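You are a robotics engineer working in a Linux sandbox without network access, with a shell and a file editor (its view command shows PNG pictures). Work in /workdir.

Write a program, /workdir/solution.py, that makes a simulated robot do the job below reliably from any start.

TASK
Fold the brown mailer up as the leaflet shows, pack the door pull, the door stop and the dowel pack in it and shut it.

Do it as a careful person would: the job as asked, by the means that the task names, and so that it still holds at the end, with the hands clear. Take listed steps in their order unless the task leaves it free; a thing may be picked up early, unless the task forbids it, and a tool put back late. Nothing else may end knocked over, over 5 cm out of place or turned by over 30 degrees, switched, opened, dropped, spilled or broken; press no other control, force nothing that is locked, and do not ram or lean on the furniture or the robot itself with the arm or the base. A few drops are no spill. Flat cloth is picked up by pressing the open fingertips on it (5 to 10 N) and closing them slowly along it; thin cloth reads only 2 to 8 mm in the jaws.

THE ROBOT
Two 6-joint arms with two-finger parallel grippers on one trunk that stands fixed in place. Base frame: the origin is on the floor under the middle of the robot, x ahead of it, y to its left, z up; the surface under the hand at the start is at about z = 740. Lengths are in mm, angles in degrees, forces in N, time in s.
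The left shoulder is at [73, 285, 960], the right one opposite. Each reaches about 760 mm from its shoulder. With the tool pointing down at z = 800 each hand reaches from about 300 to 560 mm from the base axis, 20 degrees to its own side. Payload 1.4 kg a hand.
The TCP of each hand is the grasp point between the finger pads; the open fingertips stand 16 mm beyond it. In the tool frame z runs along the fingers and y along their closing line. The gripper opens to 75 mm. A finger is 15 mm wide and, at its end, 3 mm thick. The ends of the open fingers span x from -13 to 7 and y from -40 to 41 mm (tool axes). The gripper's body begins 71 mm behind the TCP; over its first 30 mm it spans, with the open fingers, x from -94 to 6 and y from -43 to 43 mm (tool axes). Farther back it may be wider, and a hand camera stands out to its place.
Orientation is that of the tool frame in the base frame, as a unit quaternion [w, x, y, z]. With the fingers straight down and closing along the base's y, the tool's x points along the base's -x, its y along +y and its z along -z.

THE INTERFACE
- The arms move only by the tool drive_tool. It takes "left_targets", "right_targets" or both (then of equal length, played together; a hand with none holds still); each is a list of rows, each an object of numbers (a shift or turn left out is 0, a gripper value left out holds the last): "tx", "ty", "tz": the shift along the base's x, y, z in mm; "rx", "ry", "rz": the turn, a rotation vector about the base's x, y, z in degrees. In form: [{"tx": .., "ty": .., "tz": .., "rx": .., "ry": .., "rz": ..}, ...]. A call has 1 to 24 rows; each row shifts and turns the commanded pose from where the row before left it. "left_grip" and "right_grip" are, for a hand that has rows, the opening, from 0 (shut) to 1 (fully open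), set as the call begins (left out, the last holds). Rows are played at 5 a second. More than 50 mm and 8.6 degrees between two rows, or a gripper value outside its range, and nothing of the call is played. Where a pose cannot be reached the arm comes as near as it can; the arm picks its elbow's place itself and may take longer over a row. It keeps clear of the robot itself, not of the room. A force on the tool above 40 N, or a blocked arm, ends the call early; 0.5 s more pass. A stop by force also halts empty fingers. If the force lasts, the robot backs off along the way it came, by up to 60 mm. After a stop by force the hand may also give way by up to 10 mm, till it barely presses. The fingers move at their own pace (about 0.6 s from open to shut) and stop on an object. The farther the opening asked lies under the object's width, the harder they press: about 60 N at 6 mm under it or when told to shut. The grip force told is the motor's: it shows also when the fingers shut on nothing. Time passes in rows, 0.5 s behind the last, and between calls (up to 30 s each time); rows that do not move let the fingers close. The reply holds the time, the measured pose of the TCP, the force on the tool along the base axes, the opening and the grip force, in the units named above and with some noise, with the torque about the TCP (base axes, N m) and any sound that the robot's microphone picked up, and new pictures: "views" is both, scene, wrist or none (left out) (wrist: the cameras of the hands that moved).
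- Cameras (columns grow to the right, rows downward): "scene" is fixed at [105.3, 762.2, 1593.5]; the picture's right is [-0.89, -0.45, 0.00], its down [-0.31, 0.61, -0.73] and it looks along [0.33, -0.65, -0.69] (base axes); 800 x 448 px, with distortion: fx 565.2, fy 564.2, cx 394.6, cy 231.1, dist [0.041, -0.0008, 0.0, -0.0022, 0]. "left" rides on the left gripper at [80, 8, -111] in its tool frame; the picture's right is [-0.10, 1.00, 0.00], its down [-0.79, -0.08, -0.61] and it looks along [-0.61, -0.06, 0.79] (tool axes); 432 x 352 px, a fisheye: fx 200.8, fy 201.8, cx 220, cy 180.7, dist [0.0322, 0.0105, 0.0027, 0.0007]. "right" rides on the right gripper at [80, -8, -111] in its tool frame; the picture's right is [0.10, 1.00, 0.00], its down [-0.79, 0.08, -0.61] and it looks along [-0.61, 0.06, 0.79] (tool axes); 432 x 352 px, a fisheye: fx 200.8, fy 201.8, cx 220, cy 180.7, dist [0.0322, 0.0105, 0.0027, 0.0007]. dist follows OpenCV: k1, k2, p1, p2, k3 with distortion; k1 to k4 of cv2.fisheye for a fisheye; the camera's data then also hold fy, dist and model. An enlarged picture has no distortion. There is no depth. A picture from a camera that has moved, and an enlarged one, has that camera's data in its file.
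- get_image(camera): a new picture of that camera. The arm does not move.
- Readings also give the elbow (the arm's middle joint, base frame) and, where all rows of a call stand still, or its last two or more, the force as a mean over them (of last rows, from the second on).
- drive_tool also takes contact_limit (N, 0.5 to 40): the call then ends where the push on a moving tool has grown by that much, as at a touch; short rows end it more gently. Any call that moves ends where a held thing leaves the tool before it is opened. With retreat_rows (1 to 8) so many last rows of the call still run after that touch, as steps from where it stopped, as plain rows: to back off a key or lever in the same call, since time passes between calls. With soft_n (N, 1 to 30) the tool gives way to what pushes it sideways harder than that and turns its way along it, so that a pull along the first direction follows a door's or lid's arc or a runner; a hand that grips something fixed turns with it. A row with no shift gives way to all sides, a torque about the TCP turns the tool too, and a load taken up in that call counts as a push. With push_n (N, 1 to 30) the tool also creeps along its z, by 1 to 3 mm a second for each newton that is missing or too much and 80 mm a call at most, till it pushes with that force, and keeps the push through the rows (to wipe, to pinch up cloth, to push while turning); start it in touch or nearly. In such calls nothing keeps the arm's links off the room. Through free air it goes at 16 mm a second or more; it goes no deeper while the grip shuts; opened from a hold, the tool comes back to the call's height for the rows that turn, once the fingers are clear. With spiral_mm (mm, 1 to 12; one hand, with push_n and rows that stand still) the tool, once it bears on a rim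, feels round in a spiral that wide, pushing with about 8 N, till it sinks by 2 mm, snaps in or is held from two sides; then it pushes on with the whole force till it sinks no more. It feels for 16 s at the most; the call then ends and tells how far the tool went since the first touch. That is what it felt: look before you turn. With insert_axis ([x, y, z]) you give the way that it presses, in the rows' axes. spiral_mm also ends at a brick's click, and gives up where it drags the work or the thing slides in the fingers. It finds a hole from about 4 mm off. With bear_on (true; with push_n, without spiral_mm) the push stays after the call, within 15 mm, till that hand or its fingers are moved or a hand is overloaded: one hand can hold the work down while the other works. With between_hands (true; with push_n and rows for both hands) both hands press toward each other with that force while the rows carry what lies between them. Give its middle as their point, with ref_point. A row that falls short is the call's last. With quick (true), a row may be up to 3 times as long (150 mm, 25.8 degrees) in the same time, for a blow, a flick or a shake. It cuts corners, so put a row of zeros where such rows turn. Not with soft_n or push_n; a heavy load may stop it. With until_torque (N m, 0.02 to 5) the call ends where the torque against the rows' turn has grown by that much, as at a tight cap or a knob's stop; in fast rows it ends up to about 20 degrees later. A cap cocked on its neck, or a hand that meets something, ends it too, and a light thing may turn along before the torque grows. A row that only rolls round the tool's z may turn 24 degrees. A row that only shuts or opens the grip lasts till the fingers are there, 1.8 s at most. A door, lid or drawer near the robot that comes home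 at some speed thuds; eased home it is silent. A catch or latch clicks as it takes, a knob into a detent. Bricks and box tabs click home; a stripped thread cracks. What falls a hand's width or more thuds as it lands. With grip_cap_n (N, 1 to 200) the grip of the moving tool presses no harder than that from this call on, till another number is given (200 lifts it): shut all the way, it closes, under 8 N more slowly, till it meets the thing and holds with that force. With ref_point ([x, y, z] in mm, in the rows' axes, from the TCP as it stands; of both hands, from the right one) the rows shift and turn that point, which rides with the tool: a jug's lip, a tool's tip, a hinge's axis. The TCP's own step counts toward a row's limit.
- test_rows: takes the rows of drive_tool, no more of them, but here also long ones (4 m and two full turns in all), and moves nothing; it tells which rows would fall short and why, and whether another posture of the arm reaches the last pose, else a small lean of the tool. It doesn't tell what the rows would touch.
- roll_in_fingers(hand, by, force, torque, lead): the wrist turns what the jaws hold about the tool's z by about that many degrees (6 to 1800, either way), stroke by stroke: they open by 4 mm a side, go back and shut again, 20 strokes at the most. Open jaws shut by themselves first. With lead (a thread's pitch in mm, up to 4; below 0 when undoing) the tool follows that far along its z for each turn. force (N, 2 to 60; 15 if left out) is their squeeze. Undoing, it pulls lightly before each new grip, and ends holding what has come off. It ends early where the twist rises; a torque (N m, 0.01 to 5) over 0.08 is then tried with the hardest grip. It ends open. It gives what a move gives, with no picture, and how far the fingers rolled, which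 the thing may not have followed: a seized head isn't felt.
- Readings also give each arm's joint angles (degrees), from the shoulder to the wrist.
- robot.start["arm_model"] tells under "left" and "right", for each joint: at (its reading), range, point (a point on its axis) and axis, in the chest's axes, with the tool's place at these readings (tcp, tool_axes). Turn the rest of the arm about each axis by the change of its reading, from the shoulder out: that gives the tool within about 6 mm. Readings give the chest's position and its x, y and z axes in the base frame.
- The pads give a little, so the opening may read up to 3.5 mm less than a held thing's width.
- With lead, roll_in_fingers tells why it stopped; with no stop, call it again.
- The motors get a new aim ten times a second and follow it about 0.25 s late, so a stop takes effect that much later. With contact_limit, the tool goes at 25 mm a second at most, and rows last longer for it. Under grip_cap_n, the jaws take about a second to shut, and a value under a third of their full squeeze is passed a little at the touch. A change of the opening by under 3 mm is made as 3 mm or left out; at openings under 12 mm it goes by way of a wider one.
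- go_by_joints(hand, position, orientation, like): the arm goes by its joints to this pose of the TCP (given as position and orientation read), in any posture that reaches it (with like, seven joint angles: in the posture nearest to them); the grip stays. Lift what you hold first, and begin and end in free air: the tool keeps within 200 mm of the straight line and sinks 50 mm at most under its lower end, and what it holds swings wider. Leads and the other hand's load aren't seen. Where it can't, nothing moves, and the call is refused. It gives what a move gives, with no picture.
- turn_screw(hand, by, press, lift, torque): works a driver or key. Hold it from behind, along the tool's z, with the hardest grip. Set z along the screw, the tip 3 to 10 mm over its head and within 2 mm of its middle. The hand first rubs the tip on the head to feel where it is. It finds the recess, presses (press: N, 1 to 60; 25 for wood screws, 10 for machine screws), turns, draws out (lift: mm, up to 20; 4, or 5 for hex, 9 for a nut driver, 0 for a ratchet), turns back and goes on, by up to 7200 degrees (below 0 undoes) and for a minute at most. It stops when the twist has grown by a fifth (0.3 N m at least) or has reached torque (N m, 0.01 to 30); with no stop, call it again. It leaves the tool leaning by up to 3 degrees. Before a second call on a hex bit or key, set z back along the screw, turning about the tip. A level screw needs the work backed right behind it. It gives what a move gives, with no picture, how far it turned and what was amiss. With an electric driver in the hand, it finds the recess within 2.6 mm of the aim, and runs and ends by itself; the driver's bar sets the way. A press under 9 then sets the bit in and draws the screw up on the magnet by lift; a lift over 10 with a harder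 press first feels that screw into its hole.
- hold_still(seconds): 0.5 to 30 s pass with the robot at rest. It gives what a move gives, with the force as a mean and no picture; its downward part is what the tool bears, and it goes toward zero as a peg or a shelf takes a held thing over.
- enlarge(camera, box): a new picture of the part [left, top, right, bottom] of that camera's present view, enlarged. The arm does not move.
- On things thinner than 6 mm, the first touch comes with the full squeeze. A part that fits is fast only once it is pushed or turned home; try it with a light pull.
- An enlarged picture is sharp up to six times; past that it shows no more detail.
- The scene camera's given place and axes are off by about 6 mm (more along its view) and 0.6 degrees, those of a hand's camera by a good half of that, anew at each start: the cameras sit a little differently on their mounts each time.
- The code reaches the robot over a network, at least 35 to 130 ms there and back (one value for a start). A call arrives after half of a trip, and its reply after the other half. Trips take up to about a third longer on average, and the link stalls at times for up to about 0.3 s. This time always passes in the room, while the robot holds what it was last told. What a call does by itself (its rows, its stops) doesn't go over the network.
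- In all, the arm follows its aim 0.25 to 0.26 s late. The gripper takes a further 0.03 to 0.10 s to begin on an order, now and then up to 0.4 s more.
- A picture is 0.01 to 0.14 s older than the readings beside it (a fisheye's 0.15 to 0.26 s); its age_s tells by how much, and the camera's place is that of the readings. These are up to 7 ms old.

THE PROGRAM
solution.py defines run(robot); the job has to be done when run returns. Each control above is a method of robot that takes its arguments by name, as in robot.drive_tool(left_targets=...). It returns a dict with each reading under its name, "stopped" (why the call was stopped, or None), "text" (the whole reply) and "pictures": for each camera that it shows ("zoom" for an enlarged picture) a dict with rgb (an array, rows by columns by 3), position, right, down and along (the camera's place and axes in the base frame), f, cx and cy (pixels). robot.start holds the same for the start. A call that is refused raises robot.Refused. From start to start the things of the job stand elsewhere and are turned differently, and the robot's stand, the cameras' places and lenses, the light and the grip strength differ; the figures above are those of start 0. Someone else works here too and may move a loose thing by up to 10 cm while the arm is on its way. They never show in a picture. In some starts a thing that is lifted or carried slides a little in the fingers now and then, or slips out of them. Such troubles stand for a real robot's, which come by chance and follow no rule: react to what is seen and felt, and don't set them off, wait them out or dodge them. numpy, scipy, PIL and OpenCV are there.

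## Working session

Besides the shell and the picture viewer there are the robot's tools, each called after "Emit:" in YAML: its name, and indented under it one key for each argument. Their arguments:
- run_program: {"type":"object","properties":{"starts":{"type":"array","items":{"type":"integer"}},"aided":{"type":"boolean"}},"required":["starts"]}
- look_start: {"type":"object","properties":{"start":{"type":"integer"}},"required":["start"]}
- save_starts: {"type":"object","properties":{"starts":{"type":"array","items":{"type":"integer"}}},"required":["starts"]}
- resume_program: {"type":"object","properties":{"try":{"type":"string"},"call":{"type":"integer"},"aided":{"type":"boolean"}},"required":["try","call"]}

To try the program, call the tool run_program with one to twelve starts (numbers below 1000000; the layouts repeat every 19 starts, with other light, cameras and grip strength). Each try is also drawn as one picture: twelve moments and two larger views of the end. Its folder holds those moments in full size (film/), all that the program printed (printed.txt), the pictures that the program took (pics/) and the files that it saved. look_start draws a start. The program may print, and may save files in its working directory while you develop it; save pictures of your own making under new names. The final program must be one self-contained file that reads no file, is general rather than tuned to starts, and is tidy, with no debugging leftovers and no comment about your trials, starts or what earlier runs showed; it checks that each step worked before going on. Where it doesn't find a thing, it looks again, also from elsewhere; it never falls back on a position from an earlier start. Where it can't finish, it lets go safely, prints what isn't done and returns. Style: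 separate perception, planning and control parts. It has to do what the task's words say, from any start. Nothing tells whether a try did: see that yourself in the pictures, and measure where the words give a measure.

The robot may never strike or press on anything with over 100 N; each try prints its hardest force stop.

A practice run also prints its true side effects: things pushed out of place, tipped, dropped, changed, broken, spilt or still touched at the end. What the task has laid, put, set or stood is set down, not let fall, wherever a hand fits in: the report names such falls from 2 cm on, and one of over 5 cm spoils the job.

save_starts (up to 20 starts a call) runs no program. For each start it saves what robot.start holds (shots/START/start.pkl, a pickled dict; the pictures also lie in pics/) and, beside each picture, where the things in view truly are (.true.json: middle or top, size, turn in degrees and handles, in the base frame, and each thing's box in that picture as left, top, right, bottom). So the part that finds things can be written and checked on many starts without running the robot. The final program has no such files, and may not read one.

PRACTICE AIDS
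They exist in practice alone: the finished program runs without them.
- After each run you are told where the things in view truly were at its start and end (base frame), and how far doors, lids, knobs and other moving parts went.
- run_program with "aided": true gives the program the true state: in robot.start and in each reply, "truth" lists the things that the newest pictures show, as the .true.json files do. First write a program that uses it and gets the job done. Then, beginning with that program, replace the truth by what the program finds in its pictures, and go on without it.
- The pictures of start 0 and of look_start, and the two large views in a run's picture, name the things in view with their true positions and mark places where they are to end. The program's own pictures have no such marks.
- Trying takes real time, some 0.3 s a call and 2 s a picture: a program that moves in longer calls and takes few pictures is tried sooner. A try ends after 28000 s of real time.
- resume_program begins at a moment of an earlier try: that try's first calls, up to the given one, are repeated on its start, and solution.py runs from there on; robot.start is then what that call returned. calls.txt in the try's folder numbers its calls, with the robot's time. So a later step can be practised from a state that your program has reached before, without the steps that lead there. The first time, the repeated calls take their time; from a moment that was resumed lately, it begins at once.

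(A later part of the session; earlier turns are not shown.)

```bash
cd /workdir && cat base.py steps.py devx.py y1.py y2.py y3.py y4.py y5.py y6.py y8.py
```

```text
from sight import *


def viewpoints(arm, camera, target, count):
    """Varied hand poses from which the camera faces the target."""
    spread = np.random.default_rng(1)
    poses = []
    for _ in range(600):
        azimuth = heading(target - arm.chain.points[0])
        rot = from_rotvec([*spread.uniform(-32, 32, 2), 0]) @ leaning(azimuth, 8, spread.uniform(-95, 95))
        gaze = rot @ unit([-0.35, 0, 1])
        place = target + [*spread.uniform(-40, 40, 2), 0] - gaze * spread.uniform(240, 380)
        place = place - rot @ (camera.nominal[0] - arm.point)
        if not (290 < place[0] < 490 and -70 < place[1] * arm.side < 300 and place[2] > TABLE + 100):
            continue
        q, miss = arm.posture(place, rot)
        if miss < 0.5 and np.abs(q[:, None] - arm.chain.range).min() > 8:
            poses.append((q[5], place, rot))
        if len(poses) == count:
            break
    return [pose[1:] for pose in sorted(poses, key=lambda pose: pose[0])]


class Bench(Rig):
    """The robot with its cameras, and what it knows of the mailer."""

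    def __init__(self, robot):
        super().__init__(robot)
        self.cameras = {arm: HandCamera(arm, robot.start) for arm in self.arms}
        self.box = None

    def obstacles(self):
        return np.zeros((1, 3)) if self.box is None else self.box.cloud()

    def shoot(self, arm):
        self.reply = self.robot.get_image(camera=arm.name)
        return self.cameras[arm].view(self.reply['pictures'][arm.name])

    def rest(self, *arms):
        for arm in arms:
            arm.use()
            self.travel(arm, *rest_pose(arm))
        self.go()

    def calibrate(self):
        found = []
        for arm in self.arms:
            view = self.cameras[arm].view(self.robot.start['pictures'][arm.name])
            blank = search_blank(view)
            found.append((register(view, blank)[1], blank))
        blank = max(found, key=lambda item: item[0])[1]
        self.rest(*self.arms)
        sightings = []
        for arm in self.arms:
            camera, lags = self.cameras[arm], []
            target = 0.5 * blank.point([0, 50, 0]) + 0.5 * np.array([400, 90 * arm.side, TABLE])
            for pose in viewpoints(arm, camera, target, 10):
                self.travel(arm, *pose)
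                self.go(still=2)
                view, fitting = sight_blank(self.shoot(arm), blank)
                lags.append(arm.wanted - arm.q)
                if fitting > 100:
                    sightings.append((camera, arm.q, view))
            arm.bias = arm.bias + 0.7 * np.mean(lags, 0)
            self.rest(arm)
        self.box, misfit = calibrate(sightings, blank)
        say('calibrated', len(sightings), round(misfit, 2), [self.box.x, self.box.y, self.box.yaw], *[np.r_[a.stated.at - a.chain.at, self.cameras[a].mount] for a in self.arms])

    def find_flat(self, arm):
        view = self.shoot(arm)
        seen, fitting = sight_blank(view, self.box)
        rot = view.rot @ seen.rot.T
        place = view.place + rot @ (self.box.origin - seen.place)
        self.box = Mailer(place[0], place[1], heading(rot @ self.box.rot[:, 0]), self.box.folds)
        say('flat', fitting, place, self.box.yaw)

    def drag(self, arm, handle, goal, closing):
        """Slide the mailer to a goal with both open fingertips pressed on a spot of it."""
        box = self.box
        spin = wrap(goal.yaw - box.yaw)
        start = box.point(handle)
        rot = leaning(closing - spin / 2)
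        arm.use()
        arm.open(JAW)
        self.travel(arm, start + 70 * UP, rot)
        self.go()
        arm.line(start + 10 * UP, speed=70)
        arm.line(start, speed=20)
        arm.line(force=-12 * UP, rows=3)
        self.go()
        self.show(arm)
        count = 1 + int(max(abs(spin) / 4, np.linalg.norm(goal.origin - box.origin) / 12))
        for f in np.arange(1, count + 1) / count:
            place = start + f * (goal.point(handle) - start)
            arm.line(place, turn(UP, f * spin) @ rot, force=-12 * UP + 6.5 * unit(goal.point(handle) - start + 1e-3))
        self.go()
        self.show(arm)
        arm.line(force=NO_FORCE, rows=3)
        arm.line(goal.point(handle) + 150 * UP)
        self.go(still=1)
        self.box = goal
from base import *
U, V = np.array([1.0, 0, 0]), np.array([0, 1.0, 0])


def hand(azimuth, dip, roll=0):
    return leaning(azimuth, 90 - dip, roll)


def blend(keys, at):
    """Tool axes between keys of (parameter, tool axes)."""
    rotations = Rotation.from_matrix([key[1] for key in keys])
    return Slerp([key[0] for key in keys], rotations)(np.clip(at, keys[0][0], keys[-1][0])).as_matrix()


class Folder(Bench):
    def pinch(self, arm, spot, outward, camera, peak, skew=0, shut=0.86):
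        box = self.box

        def tool(a):
            return box.rot @ axes((outward * sin(a) - UP * cos(a)) * cos(skew) - camera * sin(skew), camera)
        place = box.point(spot)
        arm.use()
        arm.open(JAW)
        self.travel(arm, place + box.rot @ outward * JAW / 2 + 70 * UP, tool(-5))
        self.go()
        arm.use(-box.rot @ outward, JAW)
        arm.line(place + 12 * UP, speed=70)
        self.settle(arm)
        self.show(arm, 'over')
        arm.line(place, speed=20)
        arm.line(force=-22 * UP, rows=4)
        self.go(still=1)
        self.show(arm, 'pressed')
        arm.open(shut * JAW)
        self.go(still=5, grip_cap_n=14)
        self.show(arm, 'closed')
        arm.use(-box.rot @ outward)
        arm.line(place, tool(peak), spin=20)
        self.go(still=1)
        self.show(arm, 'tilted')
        self.look(arm.name)
        arm.open(JAW)
        self.go(still=2)
        arm.line(force=NO_FORCE, rows=3)
        arm.line(place + 30 * UP)
        arm.line(place + 110 * UP, tool(10), spin=45)
        self.go(still=1)

    def hold(self, arm, spot, rot, gap=0, force=18, height=50):
        place = self.box.point(spot)
        arm.use()
        arm.open(gap)
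        self.travel(arm, place + height * UP, self.box.rot @ rot)
        arm.line(place + 12 * UP, speed=70)
        arm.line(place, speed=20)
        arm.line(force=-force * UP, rows=4)
        self.go()

    def let_go(self, arm, height=130):
        arm.line(force=NO_FORCE, rows=3)
        arm.line(arm.planned()[0] + height * UP)
        self.go()

    def sweep(self, arm, name, path, hands, start, end, pressing=True, holder=None):
        """Queue a push that turns a panel."""
        for angle in np.linspace(start, end, 1 + int(abs(end - start) / (5 if pressing else 8)))[1:]:
            place, rot, force = self.pushing(name, path, hands, angle)
            arm.line(place, rot, force * (1 if pressing else 0.3))
            while holder and len(holder.queue) < len(arm.queue):
                holder.brace(-arm.force, place)

    def pushing(self, name, path, hands, angle):
        """Path rows are (angle, u, v, offset, force, give of the parent panel)."""
        path = np.array(path, float)
        u, v, off, force, give = (np.interp(angle, path[:, 0], column) for column in path.T[1:])
        parent = PANELS[name]['parent']
        place, panel = self.box.folded({name: angle, parent: self.box.folds.get(parent, 0) + give}).on(name, u, v, off)
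        return place, self.box.rot @ blend(hands, angle), force * panel[:, 2]
from base import *
np.set_printoptions(precision=1,suppress=True,linewidth=200)
def say(*a):
    with open('dbg.txt','a') as f: print(*[round(float(x),1) if isinstance(x,float) else np.array(x) if isinstance(x,list) and x and isinstance(x[0],float) else x for x in a],file=f)
def pname(n): return n.replace('brown mailer ','').replace(' wall top',' top').replace(' wall','').replace('lid wing','wing').replace('tuck flap','tuck')
def short(n): return n.replace('left ','L').replace('right ','R').replace('front ear','fe').replace('back ear','be')
class DevMix:
    def note(s,r):
        if 'left_position' in r: Rig.note(s,r)
        for l in r['text'].split('\n'):
            if 'sound' in l or 'click' in l or 'heard' in l: say('   SOUND',l)
        return r
    def n(s): return s.robot.__dict__.get('n',0)
    def show(s,a,tag=''):
        p,R=a.pose();p0,R0=a.planned();say(f'[{s.n()}]',tag,a.name[0],'tip',s.box.local(p),'err',(p-p0)@s.box.rot,to_rotvec(R@R0.T)@s.box.rot,'F',a.load@s.box.rot,'gap',a.gap)
    def tie(s):
        t=[t for t in s.robot.start['truth'] if t['name']=='brown mailer'][0];s.T0=Mailer(*t['centre'][:2],t['yaw']),s.box
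    def cal(s,p): return s.T0[1].point(s.T0[0].local(p))
    def truth(s,r,tag='',take=True):
        T=r.get('truth',[]);box=s.box;F={pname(t['name']):t['now'] for t in T if 'now' in t};txt=''
        for t in T:
            if t['name']=='brown mailer':
                p=s.cal(t['centre']);box=Mailer(p[0],p[1],t['yaw']+s.T0[1].yaw-s.T0[0].yaw,box.folds);txt=f"{p[0]:.0f} {p[1]:.0f} z{t['centre'][2]:.0f} yaw {box.yaw:.1f} tilt {t['tilt']}"
        say(f'[{s.n()}]',tag,'TRUTH',txt,' '.join(f"{short(k)}={v:.0f}" for k,v in sorted(F.items()) if abs(v)>.7))
        if take: s.box=box.folded(F)
    def expect(s,**k):s.box=s.box.folded(k)
    def look(s,c='scene',tag='',box=None,take=True):
        r=s.note(s.robot.get_image(camera=c) if box is None else s.robot.enlarge(camera=c,box=box));s.truth(r,tag,take);return r
class Dev(DevMix,Folder):pass
BACK=[(17,65,272,24,.5,0),(42,65,272,13,1,0),(63,65,189,9,1.2,0),(85,65,150,8,2,0),(110,60,118,7,2.5,0),(142,55,116,4,4,0),(160,55,116,4,4,0)]
BACKH=[(a,axes(f,c)) for a,f,c in[(17,(-.9,-.1,-.42),(0,-1,.1)),(45,(-.9,-.25,-.3),(0,-.7,.7)),(70,(-.8,-.45,-.35),(0,-.9,.45)),(110,(-.5,-.5,-.7),(0,-1,-.1)),(160,(-.2,-.1,-1),(0,-1,0))]]
FRONT=[(22,-45,-122,12,0,0),(70,-45,-120,6,2,0),(142,-45,-117,3,4,0)]
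FRONTH=[(24,axes(slope(68,44),U)),(70,axes(slope(64,48),U)),(145,axes(slope(55,56),(1,-.6,0)))]
def dwell(H,s=8):H.note(H.robot.hold_still(seconds=s))
def part1(robot):
    H=Dev(robot);L,R=H.arms
    H.calibrate();H.tie();H.look('scene',take=False)
    H.pinch(R,np.array([50,-64,3]),-V,U,60);H.look('right')
    H.pinch(R,np.array([118,62.5,3]),V,U,60,shut=.72);H.look("right",take=False)
    H.box=b=H.box.folded({'back':18,'front':50})
    R.use();R.open(0);p,r,f=H.pushing('back',BACK,BACKH,17);H.travel(R,p+120*UP+b.rot@U*70,r);H.go(grip_cap_n=200)
    H.hold(L,(-8,-32,3),hand(108,45,100),height=130,force=14);H.show(L);H.look('right');b=H.box
    p,r,f=H.pushing('back',BACK,BACKH,17);R.line(p+b.rot@U*70);R.line(p,speed=60)
    for a,c in((17,92),(92,127)):H.sweep(R,'back',BACK,BACKH,a,c);H.go(still=1);H.show(R,c);H.look('right',take=False)
    L.line(force=NO_FORCE,rows=3);p,r=L.planned();L.line(p+b.rot@[10,-45,55],speed=80);H.go();H.box=b.folded({'back':128,'front':30});p,r,f=H.pushing('front',FRONT,FRONTH,22);H.travel(L,p+b.rot@[-40,-110,50],r);H.go();H.show(R);H.look('left',take=False)
    for a,F in((135,3),(143,7),(150,14),(158,22)):
        p,r,f=H.pushing('back',BACK,BACKH,a);R.line(p,r,F*unit(unit(f)-2*UP),rows=3)
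    H.go(still=1);H.show(R);H.look('left',take=False);dwell(H,7);H.show(R);H.look('left',take=False)
    R.line(*H.pushing('back',BACK,BACKH,140),rows=4)
    H.sweep(R,'back',BACK[-3:],BACKH,140,70,False);R.line(R.planned()[0]+b.rot@[120,40,60],force=NO_FORCE);H.go();H.expect(back=90);H.look('right');H.look('left')
    p,r,f=H.pushing('front',FRONT,FRONTH,22);H.travel(L,p+H.box.rot@[-15,-35,0],r);H.go()
    R.use();R.open(0);H.travel(R,H.box.point((55,-5,70)),H.box.rot@hand(165,76,-15));R.line(H.box.point((38,26,15)),speed=70);R.line(H.box.point((38,26,3)),speed=20);R.line(force=-15*UP,rows=4);H.go();H.show(R);H.look('right')
    p,r,f=H.pushing('front',FRONT,FRONTH,22);L.line(p,speed=50)
    H.sweep(L,'front',FRONT,FRONTH,22,149);H.go(still=1);H.show(L)
    dwell(H,7);H.look('left',take=False)
    H.sweep(L,'front',FRONT,FRONTH,149,70,False);L.line(L.planned()[0]+H.box.rot@[-20,-30,70],force=NO_FORCE);H.go();H.expect(front=83);H.look('left');R.line(force=NO_FORCE,rows=3);R.line(H.box.point((45,10,40)));R.line(H.box.point((70,-25,105)));H.go();H.look('right')
    return H
EAR=lambda s,m:[(a,m*u,s*v,o,f,g) for a,u,v,o,f,g in[(-45,150,102,6,0,0),(0,150,102,6,0,0),(50,148,104,6,.8,3),(90,141,108,6,1.2,2),(145,154,92,3,2,0)]]
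FEH=[(-30,hand(135,52,-10)),(60,hand(162,41,0)),(143,hand(175,43,35))]
BEH=[(-30,hand(200,30,36)),(60,hand(145,41,50)),(143,hand(115,50,30))]
def mirror(arm,rot):
    return np.diag([-arm.side,1,1])@rot@np.diag([1,-arm.side,1])
def at(H,arm,u,v,z):return H.box.point((-arm.side*u,v,z))
def way(H,arm,d):return H.box.rot@(np.array(d,float)*[-arm.side,1,1])
def wall_pose(b,arm,u=55,lean=25,depth=25):
    s=arm.side;p,fr=b.on('front',-s*u,-137+depth);z=fr[:,1]*cos(lean)+s*fr[:,0]*sin(lean)
    return p,axes(z,-s*fr[:,0])
def grasp_wall(H,arm,angle=None):
    p,r=wall_pose(H.box,arm);arm.use();arm.open(40);H.travel(arm,p-55*r[:,2],r);arm.line(p,speed=60);H.go(still=1)
    arm.open(0);H.go(still=5,grip_cap_n=30);H.show(arm)
    if angle:
        H.box=H.box.folded({'front':angle});arm.line(*wall_pose(H.box,arm),rows=3)
def release_wall(H,arm):
    arm.line(force=NO_FORCE,rows=2);H.go();arm.open(40);H.go(still=2);p,r=arm.planned();arm.line(p-60*r[:,2]);H.go()
def carry(H,arm,goal):
    box=H.box;spin=wrap(goal.yaw-box.yaw);count=1+int(max(abs(spin)/2.5,np.linalg.norm(goal.origin-box.origin)/8))
    for f in (1-cos(np.linspace(0,180,count+3)[1:]))/2:
        H.box=Mailer(*(box.origin+f*(goal.origin-box.origin))[:2],box.yaw+f*spin,box.folds);arm.line(*wall_pose(H.box,arm),force=NO_FORCE)
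    H.settle(arm);arm.line(force=-4*UP,rows=2);H.go();H.show(arm)
def spot(arm,x,y,yaw):return Mailer(x,-arm.side*y,-90-arm.side*(yaw+90))
def pinch(H,arm,edge,outward,camera,peak,skew=0,shut=.86,slack=7):
    box=H.box;tool=lambda a:box.rot@axes((outward*sin(a)-UP*cos(a))*cos(skew)-camera*sin(skew),camera);out=box.rot@outward
    edge=box.point([*edge,0]);arm.use();arm.open(JAW);H.travel(arm,edge-out*30+70*UP,tool(-9));H.go()
    arm.use(out,JAW);arm.line(edge+slack*out+10*UP,speed=70);H.settle(arm);H.show(arm,'over')
    arm.line(edge+slack*out-UP,speed=20);arm.line(force=-3*UP,rows=2);H.go(still=1);H.show(arm,'landed')
    arm.line(edge-3*out-UP,force=-3*UP-3*out,speed=15);H.go(still=1);H.show(arm,'slid')
    edge=edge+out*((arm.pose()[0]-edge)@out);place=edge-JAW*out+3*UP
    arm.use(-out,JAW);arm.line(place-2*UP,tool(-5),NO_FORCE,rows=3);arm.line(force=-19*UP,rows=4);H.go(still=1);H.show(arm,'pressed')
    arm.open(shut*JAW);H.go(still=5,grip_cap_n=14);H.show(arm,'closed');arm.use(-out);arm.line(place-2*UP,tool(peak),spin=20);H.go(still=15);H.show(arm,'tilted');H.look(arm.name,take=False)
    arm.open(JAW);H.go(still=2);arm.line(force=NO_FORCE,rows=3);arm.line(place+30*UP);arm.line(place+110*UP,tool(10),spin=45);H.go(still=1)
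def ear(H,arm,wall,peak=140):
    name=f'{arm.name} {wall} ear';P=EAR(1 if wall=='back' else -1,-arm.side);K=[(a,mirror(arm,r)) for a,r in(BEH if wall=='back' else FEH)];a0=min(H.box.folds.get(name,0),0)-20
    arm.use();arm.open(0);p,r,f=H.pushing(name,P,K,a0);H.travel(arm,p-35*r[:,2],r);arm.line(p,speed=60);H.go(grip_cap_n=200)
< truncated lines 273-307 >
...);H.go(still=5,grip_cap_n=200);H.show(R);H.look(R.name,take=False)
    o=H.other(R);release_wall(H,o);H.rest(o)
    R.open(0);H.go(still=2,grip_cap_n=10)
    for t in np.linspace(0,35,8)[1:]:
        p0,r0=R.planned();R.use(way(H,R,-U),50*sin(t)+9*cos(t)-3*sin(t));R.line(at(H,R,100,v,30),rtool(b,R,90+t),-6*UP,spin=25,speed=200)
    H.go(still=2);H.show(R);H.look(R.name,take=False)
    for F in(14,22,30):
        R.line(force=-F*UP,rows=3);H.go(still=3);H.show(R);H.look(R.name,take=False)
    R.line(force=NO_FORCE,rows=4);H.go()
    R.open(55);H.go(still=4);H.show(R);H.look(R.name,take=False)
def part3(robot):
    H=part2(robot);L,R=H.arms
    if H.box.folds['back']<85:upright(H,R)
    roll(H,R)
    return H
def run(robot):part3(robot)
BEH=[(-30,hand(207,28,89)),(55,hand(182,35,100)),(143,hand(138,35,101))]
EARS={'back':[(-45,152,84,6,0,0),(-10,151,84,6,0,0),(40,151,84,6,.9,0),(90,150,84,6,1.2,0),(145,153,84,3,1.8,0)],'front':[(-45,151,-100,6,0,0),(-10,151,-100,6,0,0),(40,151,-100,6,.9,0),(90,150,-100,6,1.2,0),(145,154,-94,3,1.8,0)]}
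def ear(H,arm,wall,peak=142):
    o=H.other(arm);name=f'{arm.name} {wall} ear';P=np.array(EARS[wall])*[1,-arm.side,1,1,1,1];K=[(a,mirror(arm,r)) for a,r in(BEH if wall=='back' else FEH)];a0=min(H.box.folds.get(name,0),0)-14
    arm.use();arm.open(0);p,r,f=H.pushing(name,P,K,a0);H.travel(arm,p-35*r[:,2],r);arm.line(p,speed=60);o.line(force=-9*UP,rows=3);o.brace();H.go(grip_cap_n=200)
    for a,b in((a0,45),(45,90),(90,peak)):H.sweep(arm,name,P,K,a,b,holder=o);H.go(still=1);H.show(arm,b);H.look(arm.name,take=False)
    dwell(H,6)
    H.sweep(arm,name,[P[2],P[-1]],K,peak,70,False,o);arm.line(arm.planned()[0]+way(H,arm,[50,0,60]),force=NO_FORCE);o.brace();H.go();H.expect(**{name:85});H.look(arm.name)
def tipped(H,arm,angle):
    p,r=wall_pose(H.box,arm);edge=H.box.point((-arm.side*108,0,0));R=turn(H.box.rot@V,-arm.side*angle)
    return edge+R@(p-edge),R@r
def roll2(H,R,v=-15):
    o=H.other(R);b=H.box;R.use();R.open(0);H.travel(R,at(H,R,290,v,25),rtool(b,R,30));H.go(grip_cap_n=200)
    o.line(*tipped(H,o,5),2*UP,rows=5);R.line(at(H,R,280,v,8),speed=40);H.go(still=2);H.show(o);H.look(R.name,take=False)
    R.line(at(H,R,238,v,7),speed=50);H.go();H.show(R);H.look(R.name,take=False)
    o.line(*tipped(H,o,0),NO_FORCE,rows=5);o.line(force=-9*UP,rows=2);o.brace()
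    for u,z,dip,gap,look in[(205,55,30,None,1),(191,79,30,55,0),(149,102,30,None,0),(135,106,30,44,0),(122,104,30,None,0),(104,103,35,None,1)]:
        if gap is not None:
            H.go();R.open(gap);H.go(still=3);R.use(way(H,R,UP-U),gap)
        R.line(at(H,R,u,v,z),rtool(b,R,dip),speed=50,spin=25)
        if look:H.go(still=2);H.show(R);H.look(R.name,take=False)
    for u,z,dip,fu,fz,look in[(90,95,50,-1,-1,0),(80,84,70,0,-2,0),(74,66,85,.5,-2.5,1),(72,48,95,1.5,-2,0),(76,30,102,2,-1.5,1),(84,16,107,2.5,-1,1)]:
        R.line(at(H,R,u,v,z),rtool(b,R,dip),way(H,R,(fu,0,fz)),speed=50,spin=25)
        if look:H.go(still=2);H.show(R);H.look(R.name,take=False)
    def st(tag):H.show(R,tag);H.look(R.name,take=False)
    R.use(way(H,R,-U),27);R.open(0);R.line(at(H,R,100,v,17),force=-2*UP,rows=4);H.go(still=6,grip_cap_n=10);st('cap10')
    R.open(0);H.go(still=6,grip_cap_n=20);st('cap20')
    R.open(0);H.go(still=6,grip_cap_n=4);st('cap4')
    R.line(force=-8*UP,rows=3);H.go(still=4);st('down')
    R.line(force=NO_FORCE,rows=3);R.open(44);H.go(still=4);st('open')
def run(robot):
    H=part1(robot);L,R=H.arms
    H.rest(R);grasp_wall(H,L);carry(H,L,Mailer(420,0,-90))
    a,o=R,L;H.expect(front=85);carry(H,o,spot(a,425,0,-106));H.look(a.name)
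    ear(H,a,'back');carry(H,o,spot(a,440,20,-88));H.look(a.name);ear(H,a,'front')
    if H.box.folds['back']<85:upright(H,R)
    roll2(H,R)
    press(H,R)
    return H
def press(H,R,v=-5):
    b=H.box;R.use();R.line(at(H,R,105,v-25,105),rtool(b,R,85),speed=80);H.go();o=H.other(R);release_wall(H,o);H.rest(o);R.open(0)
    rot=b.rot@mirror(R,axes(slope(90,70),U));H.travel(R,at(H,R,103,v,100),rot);H.settle(R);H.show(R);H.look(R.name,take=False)
    R.line(at(H,R,103,v,76),speed=20);H.go()
    for F in(5,10,18,26,32):
        R.line(force=-F*UP,rows=3);H.go(still=4);H.show(R,F);H.look(R.name,take=False)
    R.line(force=NO_FORCE,rows=4);R.line(at(H,R,103,v,130));H.go(still=2);H.look(R.name,take=False)
def roll3(H,R,v=-15):
    o=H.other(R);b=H.box;R.use();R.open(0);H.travel(R,at(H,R,290,v,25),rtool(b,R,30));H.go()
    def st(tag):H.show(R,tag);H.look(R.name,take=False)
    o.line(*tipped(H,o,5),2*UP,rows=5);R.line(at(H,R,280,v,8),speed=40);H.go(still=2);st('tipped')
    R.line(at(H,R,238,v,7),speed=50);H.go()
    o.line(*tipped(H,o,0),NO_FORCE,rows=5);o.line(force=-9*UP,rows=2);o.brace()
    for u,z,dip,gap,fu,fz,look in[(205,55,30,None,0,0,0),(191,79,30,55,0,0,0),(149,102,30,None,-.5,.5,0),(135,106,30,44,-.6,.3,0),(122,104,30,None,-.8,0,0),(104,103,35,None,-1,0,1),(90,95,50,None,-1,-1,0),(80,84,70,None,0,-2,0),(74,66,85,None,.5,-2.5,0),(72,48,95,None,1.5,-2,0),(76,30,102,None,2,-1.5,0),(84,16,107,None,2.5,-1,1)]:
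        if gap is not None:
            H.go();R.open(gap);H.go(still=3);R.use(way(H,R,UP-U),gap)
        R.line(at(H,R,u,v,z),rtool(b,R,dip),way(H,R,(fu,0,fz)),speed=50,spin=25)
        if look:H.go(still=2);st(u)
    R.use(way(H,R,-U),24);R.open(0);R.line(at(H,R,100,v,17),force=-2*UP,rows=4);H.go(still=7,grip_cap_n=20);st('cap20')
    R.line(force=-10*UP,rows=3);H.go(still=3);st('down')
    R.open(0);H.go(still=5,grip_cap_n=4);st('cap4')
    R.line(force=NO_FORCE,rows=3);R.open(44);H.go(still=3);st('open')
    R.use();R.line(at(H,R,105,v-15,105),rtool(b,R,85),speed=80);H.go();release_wall(H,o);H.rest(o);R.open(0);H.look(R.name)
    rot=b.rot@mirror(R,axes(slope(90,70),U));H.travel(R,at(H,R,104,-5,95),rot);H.settle(R)
    R.line(at(H,R,104,-5,76),speed=20);R.line(force=-17*UP,rows=5);H.go(still=3);st('pressed')
    R.line(force=NO_FORCE,rows=3);R.line(at(H,R,104,-15,130));H.go(still=1);H.look(R.name)
_r4=run
def part5(robot):
    H=_r4(robot);L,R=H.arms
    H.look('right');a,o=L,R
    grasp_wall(H,o);carry(H,o,spot(a,425,0,-106));H.look(o.name)
    ear(H,a,'back');carry(H,o,spot(a,440,20,-88));H.look(a.name);ear(H,a,'front')
    roll3(H,L)
    return H
def run(robot):part5(robot)
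def wing_pose(b,a,phi=47,u=143,v=222):
    s=-a.side;p,fr=b.on(a.name+' wing',s*u,v);e1,e2=s*fr[:,0],fr[:,1]
    return p,axes(-(cos(phi)*e1+sin(phi)*e2),sin(phi)*e1-cos(phi)*e2)
def wings(H):
    def st(tag):
        for a in H.arms:H.show(a,tag)
        H.look('right',take=False)
    for a in H.arms:
        p,r=wing_pose(H.box,a);a.use();a.open(32);H.travel(a,p-55*r[:,2],r);H.go()
    for a in H.arms:a.line(*wing_pose(H.box,a),speed=60)
    H.go(still=1)
    for a in H.arms:a.open(0)
    H.go(still=5,grip_cap_n=20);st('gripped')
    for part in([(w,0) for w in np.linspace(0,96,17)[1:]],[(96,l) for l in np.linspace(0,39,11)[1:]]):
        for w,l in part:
            H.box=H.box.folded({'left wing':w,'right wing':w,'lid':l})
            for a in H.arms:a.line(*wing_pose(H.box,a),speed=200,spin=45)
        H.go(still=2);st((w,l))
    def move(dx,w,l,rows):
        b=H.box;H.box=Mailer(b.x+dx,b.y+dx/2,b.yaw+abs(dx)/12,{**b.folds,'left wing':w,'right wing':w,'lid':l})
        for a in H.arms:a.line(*wing_pose(H.box,a),rows=rows)
    move(30,92,42,6);H.go(still=30);st('peak');move(-5,88,36,3);move(-5,84,29,4);H.go(still=3);st('eased')
    for a in H.arms:a.open(22)
    H.go(still=3);st('open')
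    for a in H.arms:p,r=a.planned();a.line(p-27*r[:,2]+5*UP,speed=80);a.line(p-30*r[:,2]+30*UP+way(H,a,(70,0,0)),turn(H.box.rot@U,-12)@r,speed=80)
    H.go();H.look('right');H.look('scene')
TUCKH=[(17,hand(148,62,-10)),(60,hand(124,68,-45)),(110,hand(120,66,-52)),(180,hand(104,36,-62))]
def tuck_pose(H,lid,a,r,off,fn,ft):
    p,fr=H.box.folded({'lid':lid,'tuck':a}).on('tuck',10,261.4+r,off)
    return p,H.box.rot@blend(TUCKH,lid+a),fn*fr[:,2]+ft*fr[:,1]
def follow(H,R,o,keys,step=6):
    keys=np.array(keys,float)
    for k0,k1 in zip(keys,keys[1:]):
        n=1+int(np.abs(k1-k0)[:2].sum()/step)
        for f in np.arange(1,n+1)/n:
            p,r,F=tuck_pose(H,*(k0+f*(k1-k0)));R.line(p,r,F)
            while len(o.queue)<len(R.queue):o.brace(-F,p)
def tuck(H):
    L,R=H.arms;b=H.box;l0=b.folds['lid']
    def st(tag):H.show(R,tag);H.look('right',take=False);H.look('left',take=False)
    L.use();L.open(0);H.travel(L,b.point((-112,-25,100)),b.rot@axes(slope(0,50),-V));H.go()
    R.use();R.open(0);p,r,f=tuck_pose(H,l0,0,56,30,0,0);H.travel(R,p,r);H.go()
    L.line(b.point((-104.5,-25,86)),speed=60);H.settle(L);L.line(b.point((-104.5,-25,77)),speed=20);L.line(force=-10*UP,rows=3);L.brace();H.go();H.show(L);H.look('left',take=False)
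    for keys in([(l0,0,56,30,0,0),(l0,0,56,4,0,0),(l0+6,4,56,3,.3,0),(42,10,56,3,.6,0)],[(42,10,56,3,.6,0),(50,25,56,3,1.2,-1)],[(50,25,56,3,1.2,-1),(51,55,56,3,1.7,-1)],[(51,55,56,3,1.7,-1),(50,105,56,3,2,.3)]):
        follow(H,R,L,keys);H.go(still=1);st(keys[-1][:2])
    follow(H,R,L,[(50,105,56,3,2,.3),(46,70,56,4,0,0),(34,45,56,4,0,0),(30,35,56,15,0,0),(30,35,40,15,0,0)],10);H.go(still=1);st('back')
    for keys in([(30,35,40,15,0,0),(32,45,40,3,0,0),(46,60,40,3,.8,0),(50,90,40,3,2.3,0),(52,114,40,3,3,1)],[(52,114,40,3,3,1),(70,112,40,3,2.8,1.5)]):
        follow(H,R,L,keys,5);H.go(still=1);st(keys[-1][:2])
    p,r=R.planned();R.line(p-50*r[:,2],force=NO_FORCE,speed=60);L.brace();H.go(still=1);H.look('right')
    L.line(force=NO_FORCE,rows=3);p,r=L.planned();L.line(p-60*r[:,2]);H.go();H.look('left');H.look('scene')
    if 'DRY' in globals():H.expect(lid=68,tuck=100)
def shut(H):
    L,R=H.arms;b=H.box;l0=b.folds['lid'];rot=b.rot@hand(130,70,0)
    on=lambda l,off:b.folded({'lid':l}).on('lid',0,137+105,off)[0]
    H.travel(R,on(l0,40),rot);R.line(on(l0,4),speed=60)
    for l in np.linspace(l0,91,6)[1:]:R.line(on(l,2),force=-2.5*UP,speed=40)
    H.go(still=2);H.show(R);H.look('right',take=False)
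    R.line(force=-7*UP,rows=3);H.go(still=2);H.show(R);H.look('right',take=False)
    R.line(force=NO_FORCE,rows=3);R.line(on(90,70),speed=60);H.go(still=3);H.look('right',take=False);dwell(H,5);H.look('right')
def run(robot):
    H=part5(robot);H.look('right');wings(H);tuck(H);shut(H)
KINDS={
 'door pull':dict(outline=[(-65,17),(-65,-17),(-45,-17),(-39,5),(39,5),(45,-17),(65,-17),(65,17)],height=16,grip=(0,11),twist=0,width=12,squeeze=25),
 'up':dict(outline=[(-65,8),(-65,-8),(65,-8),(65,8)],height=34,grip=(0,0),twist=0,width=16,squeeze=25),
 'door stop':dict(outline=[(-55,15),(-55,-15),(55,-15),(55,-12)],height=17,grip=(-16,-4.8),twist=-7,width=21,squeeze=20),
 'dowel pack':dict(outline=[(-40,22.5),(-40,-22.5),(40,-22.5),(40,22.5)],height=16,grip=(0,0),twist=0,width=45,squeeze=7)}
class Thing:
    def __init__(s,name,x,y,yaw,floor=TABLE):
        s.name=name;s.__dict__.update(KINDS[name]);s.x,s.y,s.yaw,s.floor=x,y,yaw,floor;s.rot=turn(UP,yaw);s.origin=np.array([x,y,floor])
    def point(s,p):return s.origin+np.asarray(p,float)@s.rot.T
    def hold(s,end,tilt,lean=0,gap=None):
        along=end*turn(UP,s.yaw+s.twist)@U;gap=s.width if gap is None else gap
        rot=turn(along,lean)@axes(-UP*cos(tilt)-along*sin(tilt),along)
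        return s.point([*s.grip,3.5+6.5*abs(sin(tilt))+(gap/2)*abs(sin(lean))])-along*(6*sin(tilt)-2),rot
def see(H,name,c='scene'):
    for t in H.look(c,take=False).get('truth',[]):
        if t['name']==name.replace('up','door pull'):p=H.cal(t['centre']);say('   ',name,p,t['yaw'],'tilt',t['tilt'],'local',H.box.local(p));return Thing('up' if name=='door pull' and 755<p[2]<759 else name,p[0],p[1],t['yaw'])
def overlook(H,arm,T,d=190):
    best=None
    for tilt in(0,15,30,45):
        rot=leaning(heading(T.origin-arm.chain.points[0]),tilt);p=T.origin-rot@unit([-.35,0,1])*d*1.35-rot@(H.cameras[arm].nominal[0]-arm.point);q,e=arm.posture(p,rot)
        if e<.5 and arm.margin(q)>8:break
    arm.open(JAW);H.travel(arm,p,rot);H.go(still=2);return see(H,T.name,arm.name)
def choose(arm,T):
    best=None
    for end in(1,-1):
        for tilt in(10,20,30):
            for lean in(0,-8,8):
                q,e=arm.posture(*T.hold(end,tilt,lean));s=min(arm.margin(q),25)-5*e-.1*abs(tilt-20)-abs(lean)
                if best is None or s>best[0]:best=s,end,tilt,lean
    say('grasp',best);return best
def draw(H,arm,T,r=470):
    d=(T.origin-arm.chain.points[0])*[1,1,0];rot=leaning(heading(d),40);p=T.point([*T.grip,T.height+4]);shift=unit(d)*(r-np.linalg.norm(d))
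    arm.open(15);H.travel(arm,p+40*UP,rot);arm.line(p+8*UP,speed=60);arm.line(p,speed=20);arm.line(force=-4*UP,rows=2);H.go(still=1);H.show(arm,'press');see(H,T.name,arm.name)
    arm.line(p+shift,force=-4*UP+2.2*unit(shift),speed=60);H.go(still=1);H.show(arm,'drawn');see(H,T.name,arm.name);arm.line(force=NO_FORCE,rows=2);arm.line(p+shift+60*UP);H.go()
    return Thing(T.name,*(T.origin+shift)[:2],T.yaw)
def pick(H,arm,T):
    _,end,tilt,lean=choose(arm,T);gap=min(JAW,T.width+30);p,r=T.hold(end,tilt,lean,gap)
    arm.open(gap);H.travel(arm,p+45*UP,r);arm.line(p+18*UP,speed=60);H.settle(arm);arm.line(p,speed=30);H.go(still=1);H.show(arm,'down')
    arm.open(0);H.go(still=8,grip_cap_n=T.squeeze);H.show(arm,'shut');arm.line(p+60*UP,speed=80);H.go();H.show(arm,'up');see(H,T.name,arm.name)
    return end,tilt
def put(H,arm,name,end,tilt,v,z):
    b=H.box;K=KINDS[name];yaw=b.yaw+(0 if end*arm.side<0 else 180)-K['twist']
    T=Thing(name,*b.point((0,v,0))[:2],yaw,TABLE+z)
    if z>10:T=Thing(name,*(2*T.origin-T.point([*T.grip,0]))[:2],yaw,TABLE+z)
    gv=b.local(T.point([*T.grip,0]))[1];lean=np.interp(gv,[-5,25,47],[0,12,19]);p,r=T.hold(end,tilt);r=turn(b.rot@U,lean)@r
    p=p+UP*sin(lean)*(gv-b.local(T.point(np.c_[T.outline,np.zeros(len(T.outline))]))[:,1].min())
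    H.travel(arm,p+(100-z)*UP-b.rot@V*lean*.4,r);H.settle(arm);H.show(arm,'over');see(H,name,arm.name);arm.line(p+12*UP,speed=70);arm.line(p-UP,speed=20);arm.line(force=-2*UP,rows=2);H.go(still=1);H.show(arm,'set');see(H,name,arm.name)
    arm.line(force=NO_FORCE,rows=2);arm.open(T.width+10);H.go(still=4);arm.line(p+(110-z)*UP-b.rot@V*lean*.6,speed=90);H.go();see(H,name,arm.name)
def pack(H):
    L,R=H.arms;H.rest(L,R);TT={n:see(H,n) for n in KINDS if n!='up'};TT={n:T or Thing(n,*{'door stop':(296,-409,-58),'door pull':(493,400,-93),'dowel pack':(652,-384,-60)}[n]) for n,T in TT.items()}
    for a,n,v,z in((L,'door pull',36,3),(R,'dowel pack',-14,3),(R,'door stop',-14,19)):
        a.use();T=overlook(H,a,TT[n]) or TT[n];H.robot.enlarge(camera=a.name,box=[120,40,320,200])
        if n=='dowel pack':T=draw(H,a,T);T=overlook(H,a,T) or T
        for _ in range(3):
            try:put(H,a,T.name,*pick(H,a,T),v,z);break
            except Setback as e:
                say('setback',e);a.line(a.planned()[0]+60*UP);H.go();H.anchor(a);T=overlook(H,a,T) or T;H.robot.enlarge(camera=a.name,box=[120,40,320,200])
        if a is L:H.rest(L)
    H.rest(R)
def run(robot):
    H=part5(robot);pack(H);H.look('scene');wings(H);tuck(H);shut(H)
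```

```bash
cd /workdir && cat sight.py; cat tape.py dry.py d2.sh v.sh pv.py tp.py build.py
```

```text
from motion import *


class View:
    """A picture with the camera that took it."""

    def __init__(self, picture, place=None, rot=None, hidden=None):
        self.picture = picture
        self.rgb = picture['rgb']
        self.place = np.array(picture['position'], float) if place is None else place
        self.rot = np.column_stack([picture[k] for k in ('right', 'down', 'along')]) if rot is None else rot
        self.hidden = np.zeros(self.rgb.shape[:2], bool) if hidden is None else hidden

    def moved(self, change):
        """The same picture as seen by a camera shifted and turned a little."""
        return View(self.picture, self.place + change[:3], from_rotvec(change[3:]) @ self.rot, self.hidden)

    def project(self, points):
        """Pixels of points in the room; those that the lens cannot see land far outside the picture."""
        lens = self.picture
        x, y, z = np.moveaxis((points - self.place) @ self.rot, -1, 0)
        if lens.get('model') == 'fisheye':
            r = np.hypot(x, y) + 1e-9
            angle = np.arctan2(r, z)
            gain = angle * np.polyval([*lens['dist'][::-1], 1], angle ** 2) / r
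            a, b, seen = x * gain, y * gain, angle < 1.4
        else:
            a, b = x / np.maximum(z, 1), y / np.maximum(z, 1)
            r2 = a * a + b * b
            k1, k2, p1, p2, k3 = lens.get('dist', np.zeros(5))
            gain = np.polyval([k3, k2, k1, 1], r2)
            a, b = (a * gain + 2 * p1 * a * b + p2 * (r2 + 2 * a * a),
                    b * gain + 2 * p2 * a * b + p1 * (r2 + 2 * b * b))
            seen = (z > 1) & (r2 < 1.5)
        pixels = np.stack([lens['cx'] + lens['f'] * a, lens['cy'] + lens.get('fy', lens['f']) * b], -1)
        return np.where(seen[..., None], pixels, -1000.0)

    def shows(self, pixels):
        """Which pixels lie in the picture and are not covered."""
        return map_coordinates((~self.hidden).astype(np.uint8), [pixels[..., 1], pixels[..., 0]], order=0) > 0

    def sample(self, image, pixels):
        return map_coordinates(image, [pixels[..., 1], pixels[..., 0]], order=1)

    def yellowness(self):
        """High on card and pale wood, low on the table, the floor and the robot, in light and in shade."""
        r, g, b = np.log(gaussian_filter(self.rgb.astype(np.float32), (0.8, 0.8, 0)) + 12).transpose(2, 0, 1)
        return g - b - 0.25 * (r - g)


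def gripper_solids(gap):
    """Point sets in the tool frame whose hulls hold the fingers and the gripper's body."""
    profile = [(0, -6, 2.5), (20, -20, 6), (40, -38, 13), (55, -58, 18), (68, -90, 22), (74, -94, 24)]
    solids = [[(x, s * y, FINGERTIP - h) for h, back, thick in (lower, upper)
               for x in np.linspace(back, 6.5, 5) for y in (gap / 2, gap / 2 + thick)]
              for s in (1, -1) for lower, upper in zip(profile, profile[1:])]
    wide = max(48, gap / 2 + 24)
    for half, ends in ((wide, (-57, -74)), (45, (-60, -100))):
        solids.append([(x, y, z) for x in (-94, -40, 6.5) for y in np.linspace(-half, half, 7) for z in ends])
    solids.append([(-44 + 32 * cos(a), 32 * sin(a), z) for a in range(0, 360, 30) for z in (-100, -150, -200)])
    return [np.array(solid, float) for solid in solids]


class HandCamera:
    """The camera on one hand, with what has been learnt about its mount."""

    def __init__(self, arm, start):
        self.arm = arm
        view = View(start['pictures'][arm.name])
        tcp, rot = arm.stated.pose(arm.reading)
        self.nominal = (view.place - tcp) @ rot, rot.T @ view.rot
        self.mount = np.zeros(6)

    def pose(self, tcp, rot, mount):
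        return tcp + rot @ (self.nominal[0] + mount[:3]), rot @ from_rotvec(mount[3:]) @ self.nominal[1]

    def view(self, picture):
        """The picture with the camera's true place; the joint readings follow from the place that it states."""
        arm, stated = self.arm, View(picture)
        rot = stated.rot @ self.nominal[1].T
        arm.reading = arm.stated.solve(stated.place - rot @ self.nominal[0], rot, arm.reading, steps=6)[0]
        tcp, rot = arm.chain.pose(arm.q)
        view = View(picture, *self.pose(tcp, rot, self.mount))
        hidden = np.zeros(view.hidden.shape, np.uint8)
        for solid in gripper_solids(self.arm.gap):
            pixels = view.project(tcp + solid @ rot.T)
            cv2.fillConvexPoly(hidden, cv2.convexHull(pixels[pixels[:, 0] > -999].astype(np.int32)), 1)
        rows, columns = np.indices(hidden.shape)
        hidden[np.hypot(columns - picture['cx'], rows - picture['cy']) > 1.12 * picture['f']] = 1
        view.hidden = cv2.dilate(hidden, np.ones((13, 13), np.uint8)) > 0
        return view


def table_grid(x_range, y_range, step, height=TABLE):
    x, y = np.meshgrid(np.arange(*x_range, step), np.arange(*y_range, step), indexing='ij')
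    return np.stack([x, y, np.full(x.shape, height)], -1).astype(float)


def flat_outline():
    """Points round the rim of the flat blank, with their outward normals."""
    points, normals = [], []
    for panel in PANELS.values():
        for a, b in zip(panel['outline'], np.roll(panel['outline'], -1, 0)):
            count = round(np.linalg.norm(b - a) / 6)
            for f in (np.arange(count) + 0.5) / max(count, 1):
                point, normal = a + f * (b - a), unit([b[1] - a[1], a[0] - b[0]])
                beyond = point + np.outer([1, 5], normal)
                if not any(inside(other['outline'], beyond).any() for other in PANELS.values()):
                    points.append([*point, CARD])
                    normals.append([*normal, 0])
    return np.array(points), np.array(normals)


FLAT_OUTLINE = flat_outline()


def search_blank(view, near=None):
    """Rough pose of the flat blank: the best match of its outline to the card colour on the table."""
    step, half = 8, 46
    grid = table_grid((200 - half * step, 620 + half * step), (-350 - half * step, 350 + half * step), step)
    pixels = view.project(grid)
    seen, colour = view.shows(pixels), view.sample(view.yellowness(), pixels)
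    low, high = np.percentile(colour[seen], [40, 96])
    card = (np.clip(2 * (colour - (low + high) / 2) / (high - low + 1e-3), -0.7, 0.7) * seen).astype(np.float32)
    best = None
    for yaw in range(-180, 180, 5) if near is None else near.yaw + np.arange(-16, 17, 4):
        shape = np.zeros((2 * half + 1, 2 * half + 1), np.uint8)
        for panel in PANELS.values():
            corners = panel['outline'] @ turn(UP, yaw)[:2, :2].T / step + half
            cv2.fillPoly(shape, [np.round(corners[:, ::-1]).astype(np.int32)], 1)
        template = 1.5 * shape - 0.5 * cv2.dilate(shape, np.ones((9, 9), np.uint8))
        score = cv2.matchTemplate(card, template.astype(np.float32), cv2.TM_CCORR)
        if near is not None:
            score[np.linalg.norm(grid[half:-half, half:-half] - near.origin, axis=-1) > 130] = -1e9
        i, j = np.unravel_index(score.argmax(), score.shape)
        if best is None or score[i, j] > best[0]:
            best = score[i, j], Mailer(*grid[i + half, j + half, :2], yaw)
    return best[1]


def register(view, blank, reaches=(22, 14, 8, 5, 3, 3)):
    """Correct a view's camera pose by the rim of the flat blank; also gives how many rim points fit."""
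    image = gaussian_filter(view.rgb.astype(np.float32) @ np.float32([0.3, 0.9, -0.6]), 0.7)
    points, outward = blank.point(FLAT_OUTLINE[0]), FLAT_OUTLINE[1] @ blank.rot.T
    fitting = 0
    for reach in reaches:
        pixels = view.project(points)
        along = view.project(points + np.cross(UP, outward)) - pixels
        normal = along[:, ::-1] * [1, -1] / (np.linalg.norm(along, axis=1)[:, None] + 1e-9)
        normal *= np.sign(((view.project(points + outward) - pixels) * normal).sum(1))[:, None]
        offsets = np.arange(-reach - 1.5, reach + 1.6, 0.5)
        across = pixels[:, None] + offsets[:, None] * normal[:, None]
        profile, seen = view.sample(image, across), view.shows(across)
        found, strength = peaks((profile[:, :-2] - profile[:, 2:]) * seen[:, :-2] * seen[:, 2:])
        good = (strength > 4) & view.shows(pixels)
        if good.sum() < 40:
            return view, 0
        target = pixels + (offsets[1] + 0.5 * found)[:, None] * normal
        for _ in range(4):
            def misfit(change):
                return ((view.moved(change).project(points[good]) - target[good]) * normal[good]).sum(1)
            change, residual = robust_step(misfit, np.array([20, 20, 20, 6, 6, 6.0]))
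            view = view.moved(change)
        fitting = int((np.abs(residual) < 0.8).sum())
    return view, fitting


def sight_blank(view, blank):
    """The view with its camera placed where it must be if the flat blank lies at this pose."""
    rough = search_blank(view, blank)
    view = View(view.picture, blank.point(rough.local(view.place)), blank.rot @ rough.rot.T @ view.rot, view.hidden)
    return register(view, blank)


def peaks(curves):
    """Place, to a fraction of a step, and height of the top of each row."""
    rows, top = np.arange(len(curves)), curves[:, 1:-1].argmax(1) + 1
    a, b, c = curves[rows, top - 1], curves[rows, top], curves[rows, top + 1]
    return top + np.clip(0.5 * (a - c) / np.minimum(a - 2 * b + c, -1e-6), -1, 1), b


def robust_step(misfit, spread):
    """One Gauss-Newton step that gives little weight to outliers; spread is how far each unknown may go."""
    residual = misfit(np.zeros(len(spread)))
    jac = np.stack([(misfit(0.01 * e) - residual) / 0.01 for e in np.eye(len(spread))], 1)
    scale = max(0.4, 1.5 * np.median(np.abs(residual)))
    weight = 1 / (1 + (residual / scale) ** 2) ** 2 / scale ** 2
    normal = jac.T @ (weight[:, None] * jac) + np.diag(1 / spread ** 2)
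    return -np.linalg.solve(normal, jac.T @ (weight * residual)), residual


def calibrate(sightings, blank):
    """Fit the joint offsets and camera mounts to views registered on the blank; gives the blank's pose and the misfit.

    A sighting is (hand camera, joint readings, registered view)."""
    cameras = list(dict.fromkeys(camera for camera, _, _ in sightings))
    prior = np.r_[0.01, 0.01, 0.01, np.tile(np.r_[[0.25] * 6, [1.4] * 3, [0.25] * 3, [1.4] * 3], len(cameras))]

    def unpack(x):
        return Mailer(blank.x + x[0], blank.y + x[1], blank.yaw + x[2]), dict(zip(cameras, x[3:].reshape(-1, 15)))

    def misfit(x):
        moved, unknowns = unpack(x)
        chains = {camera: camera.arm.stated.corrected(unknowns[camera]) for camera in cameras}
        errors = []
        for camera, q, view in sightings:
            place, rot = camera.pose(*chains[camera].pose(q), unknowns[camera][9:])
            errors += [moved.local(place) - blank.local(view.place),
                       4 * to_rotvec(moved.rot.T @ rot @ view.rot.T @ blank.rot)]
        return np.r_[np.concatenate(errors), prior * x]

    rough = least_squares(misfit, np.zeros(len(prior)), max_nfev=5)
    fit = least_squares(misfit, rough.x, loss='soft_l1', f_scale=2.5, max_nfev=8)
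    moved, unknowns = unpack(fit.x)
    for camera in cameras:
        camera.arm.chain, camera.mount = camera.arm.stated.corrected(unknowns[camera]), unknowns[camera][9:]
    return moved, np.sqrt(np.mean(fit.fun[:6 * len(sightings)] ** 2))
import pickle as _pk
class Tape:
    "development only: records replies; replays the first calls of an earlier try before going live"
    def __init__(s,robot):
        s.r=robot;s.Refused=robot.Refused;s.old=[];s.n=0;s.f=open('tape.pkl','wb');s.start=robot.start
        if RESUME:
            f=open(f'/workdir/runs/{RESUME[0]}/tape.pkl','rb');s.start=_pk.load(f);s.old=[_pk.load(f) for _ in range(RESUME[1])]
        _pk.dump(s.start,s.f)
    def __getattr__(s,name):
        def call(**k):
            if s.n<len(s.old):
                n0,k0,r=s.old[s.n]
                if n0!=name: raise RuntimeError(f'tape differs at {s.n+1}: {n0} vs {name}')
            else:
                try:r=dict(getattr(s.r,name)(**k))
                except s.Refused as e:r=str(e)
            s.n+=1;_pk.dump((name,k,r),s.f);s.f.flush()
            if s.n==len(s.old): open('dbg.txt','w').write(f'--- live after call {s.n}\n')
            if isinstance(r,str):raise s.Refused(r)
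            return r
        return call
_run=run
def run(robot): _run(Tape(robot))
"dry run of solution.py: after the tape, a robot that is always where it is wanted"
import sys,os,pickle,traceback,numpy as np
os.chdir('/workdir/tmp');open('dbg.txt','w').close()
g={};exec(compile(open('/workdir/solution.py').read(),'/workdir/solution.py','exec'),g)
class Fake:
    class Refused(Exception):pass
    start=pickle.load(open('/workdir/shots/13/start.pkl','rb'));gap={}
    def __getattr__(s,n):
        def f(**k):
            for h in('left','right'):
                if h+'_grip' in k:s.gap[h]=75*k[h+'_grip']
            return {'stopped':None,'text':'','fake':True,'left_position':0,'pictures':s.start['pictures']}
        return f
old=g['Arm'].read
def read(a,r):
    if not r.get('fake'):return old(a,r)
    a.reading=a.wanted+a.PLAY*a.sense;a.gap=Fake.gap.get(a.name,a.gap)
g['Arm'].read=read;g['DRY']=True
try:g['run'](Fake())
except Exception:print(''.join(traceback.format_exc().splitlines(True)[-9:])[:1200])
os.system('grep -E "IK miss|TRAVEL|NOTE" dbg.txt | cut -c1-170 | head -12')
sh d.sh 400 ${1:-60} | sed -E 's/ (L|R)(be|fe|inner|outer|top)=(88|89|90|91)//g; s/ (back|front)=(88|89|90)//g' | cut -c1-${2:-150}
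# montage of the last N pictures of the newest run: sh v.sh N cols scale
d=$(ls -d runs/* | tail -1); python3 mont.py ${2:-2} ${3:-1.5} tmp/m.png $(ls $d/pics/*.png | tail -${1:-2})
"montage of the pictures of given calls: python3 pv.py RUN cols scale call..."
import sys,cv2
from tp import tape
from mont import mont
st,L=tape(sys.argv[1]);ims=[];lab=[]
for n in sys.argv[4:]:
    for k,p in L[int(n)-1][2]['pictures'].items():ims.append(p['rgb'][...,::-1].copy());lab.append(f'{n} {k}')
mont(ims,int(sys.argv[2]),'tmp/m.png',float(sys.argv[3]),lab)
import pickle,glob
def tape(n):
    f=open(glob.glob(f'/workdir/runs/{n}*/tape.pkl')[0],'rb');st=pickle.load(f);L=[]
    while True:
        try:L.append(pickle.load(f))
        except EOFError:return st,L
import sys,re
out='';res=None
for f in sys.argv[1:]:
    if ':' in f: res=(f.split(':')[0],int(f.split(':')[1]));continue
    t=open(f).read()
    out+=re.sub(r'^from \w+ import \*\n','',t,flags=re.M)+'\n'
open('solution.py','w').write(out+f'RESUME={res}\n'+open('tape.py').read())
```

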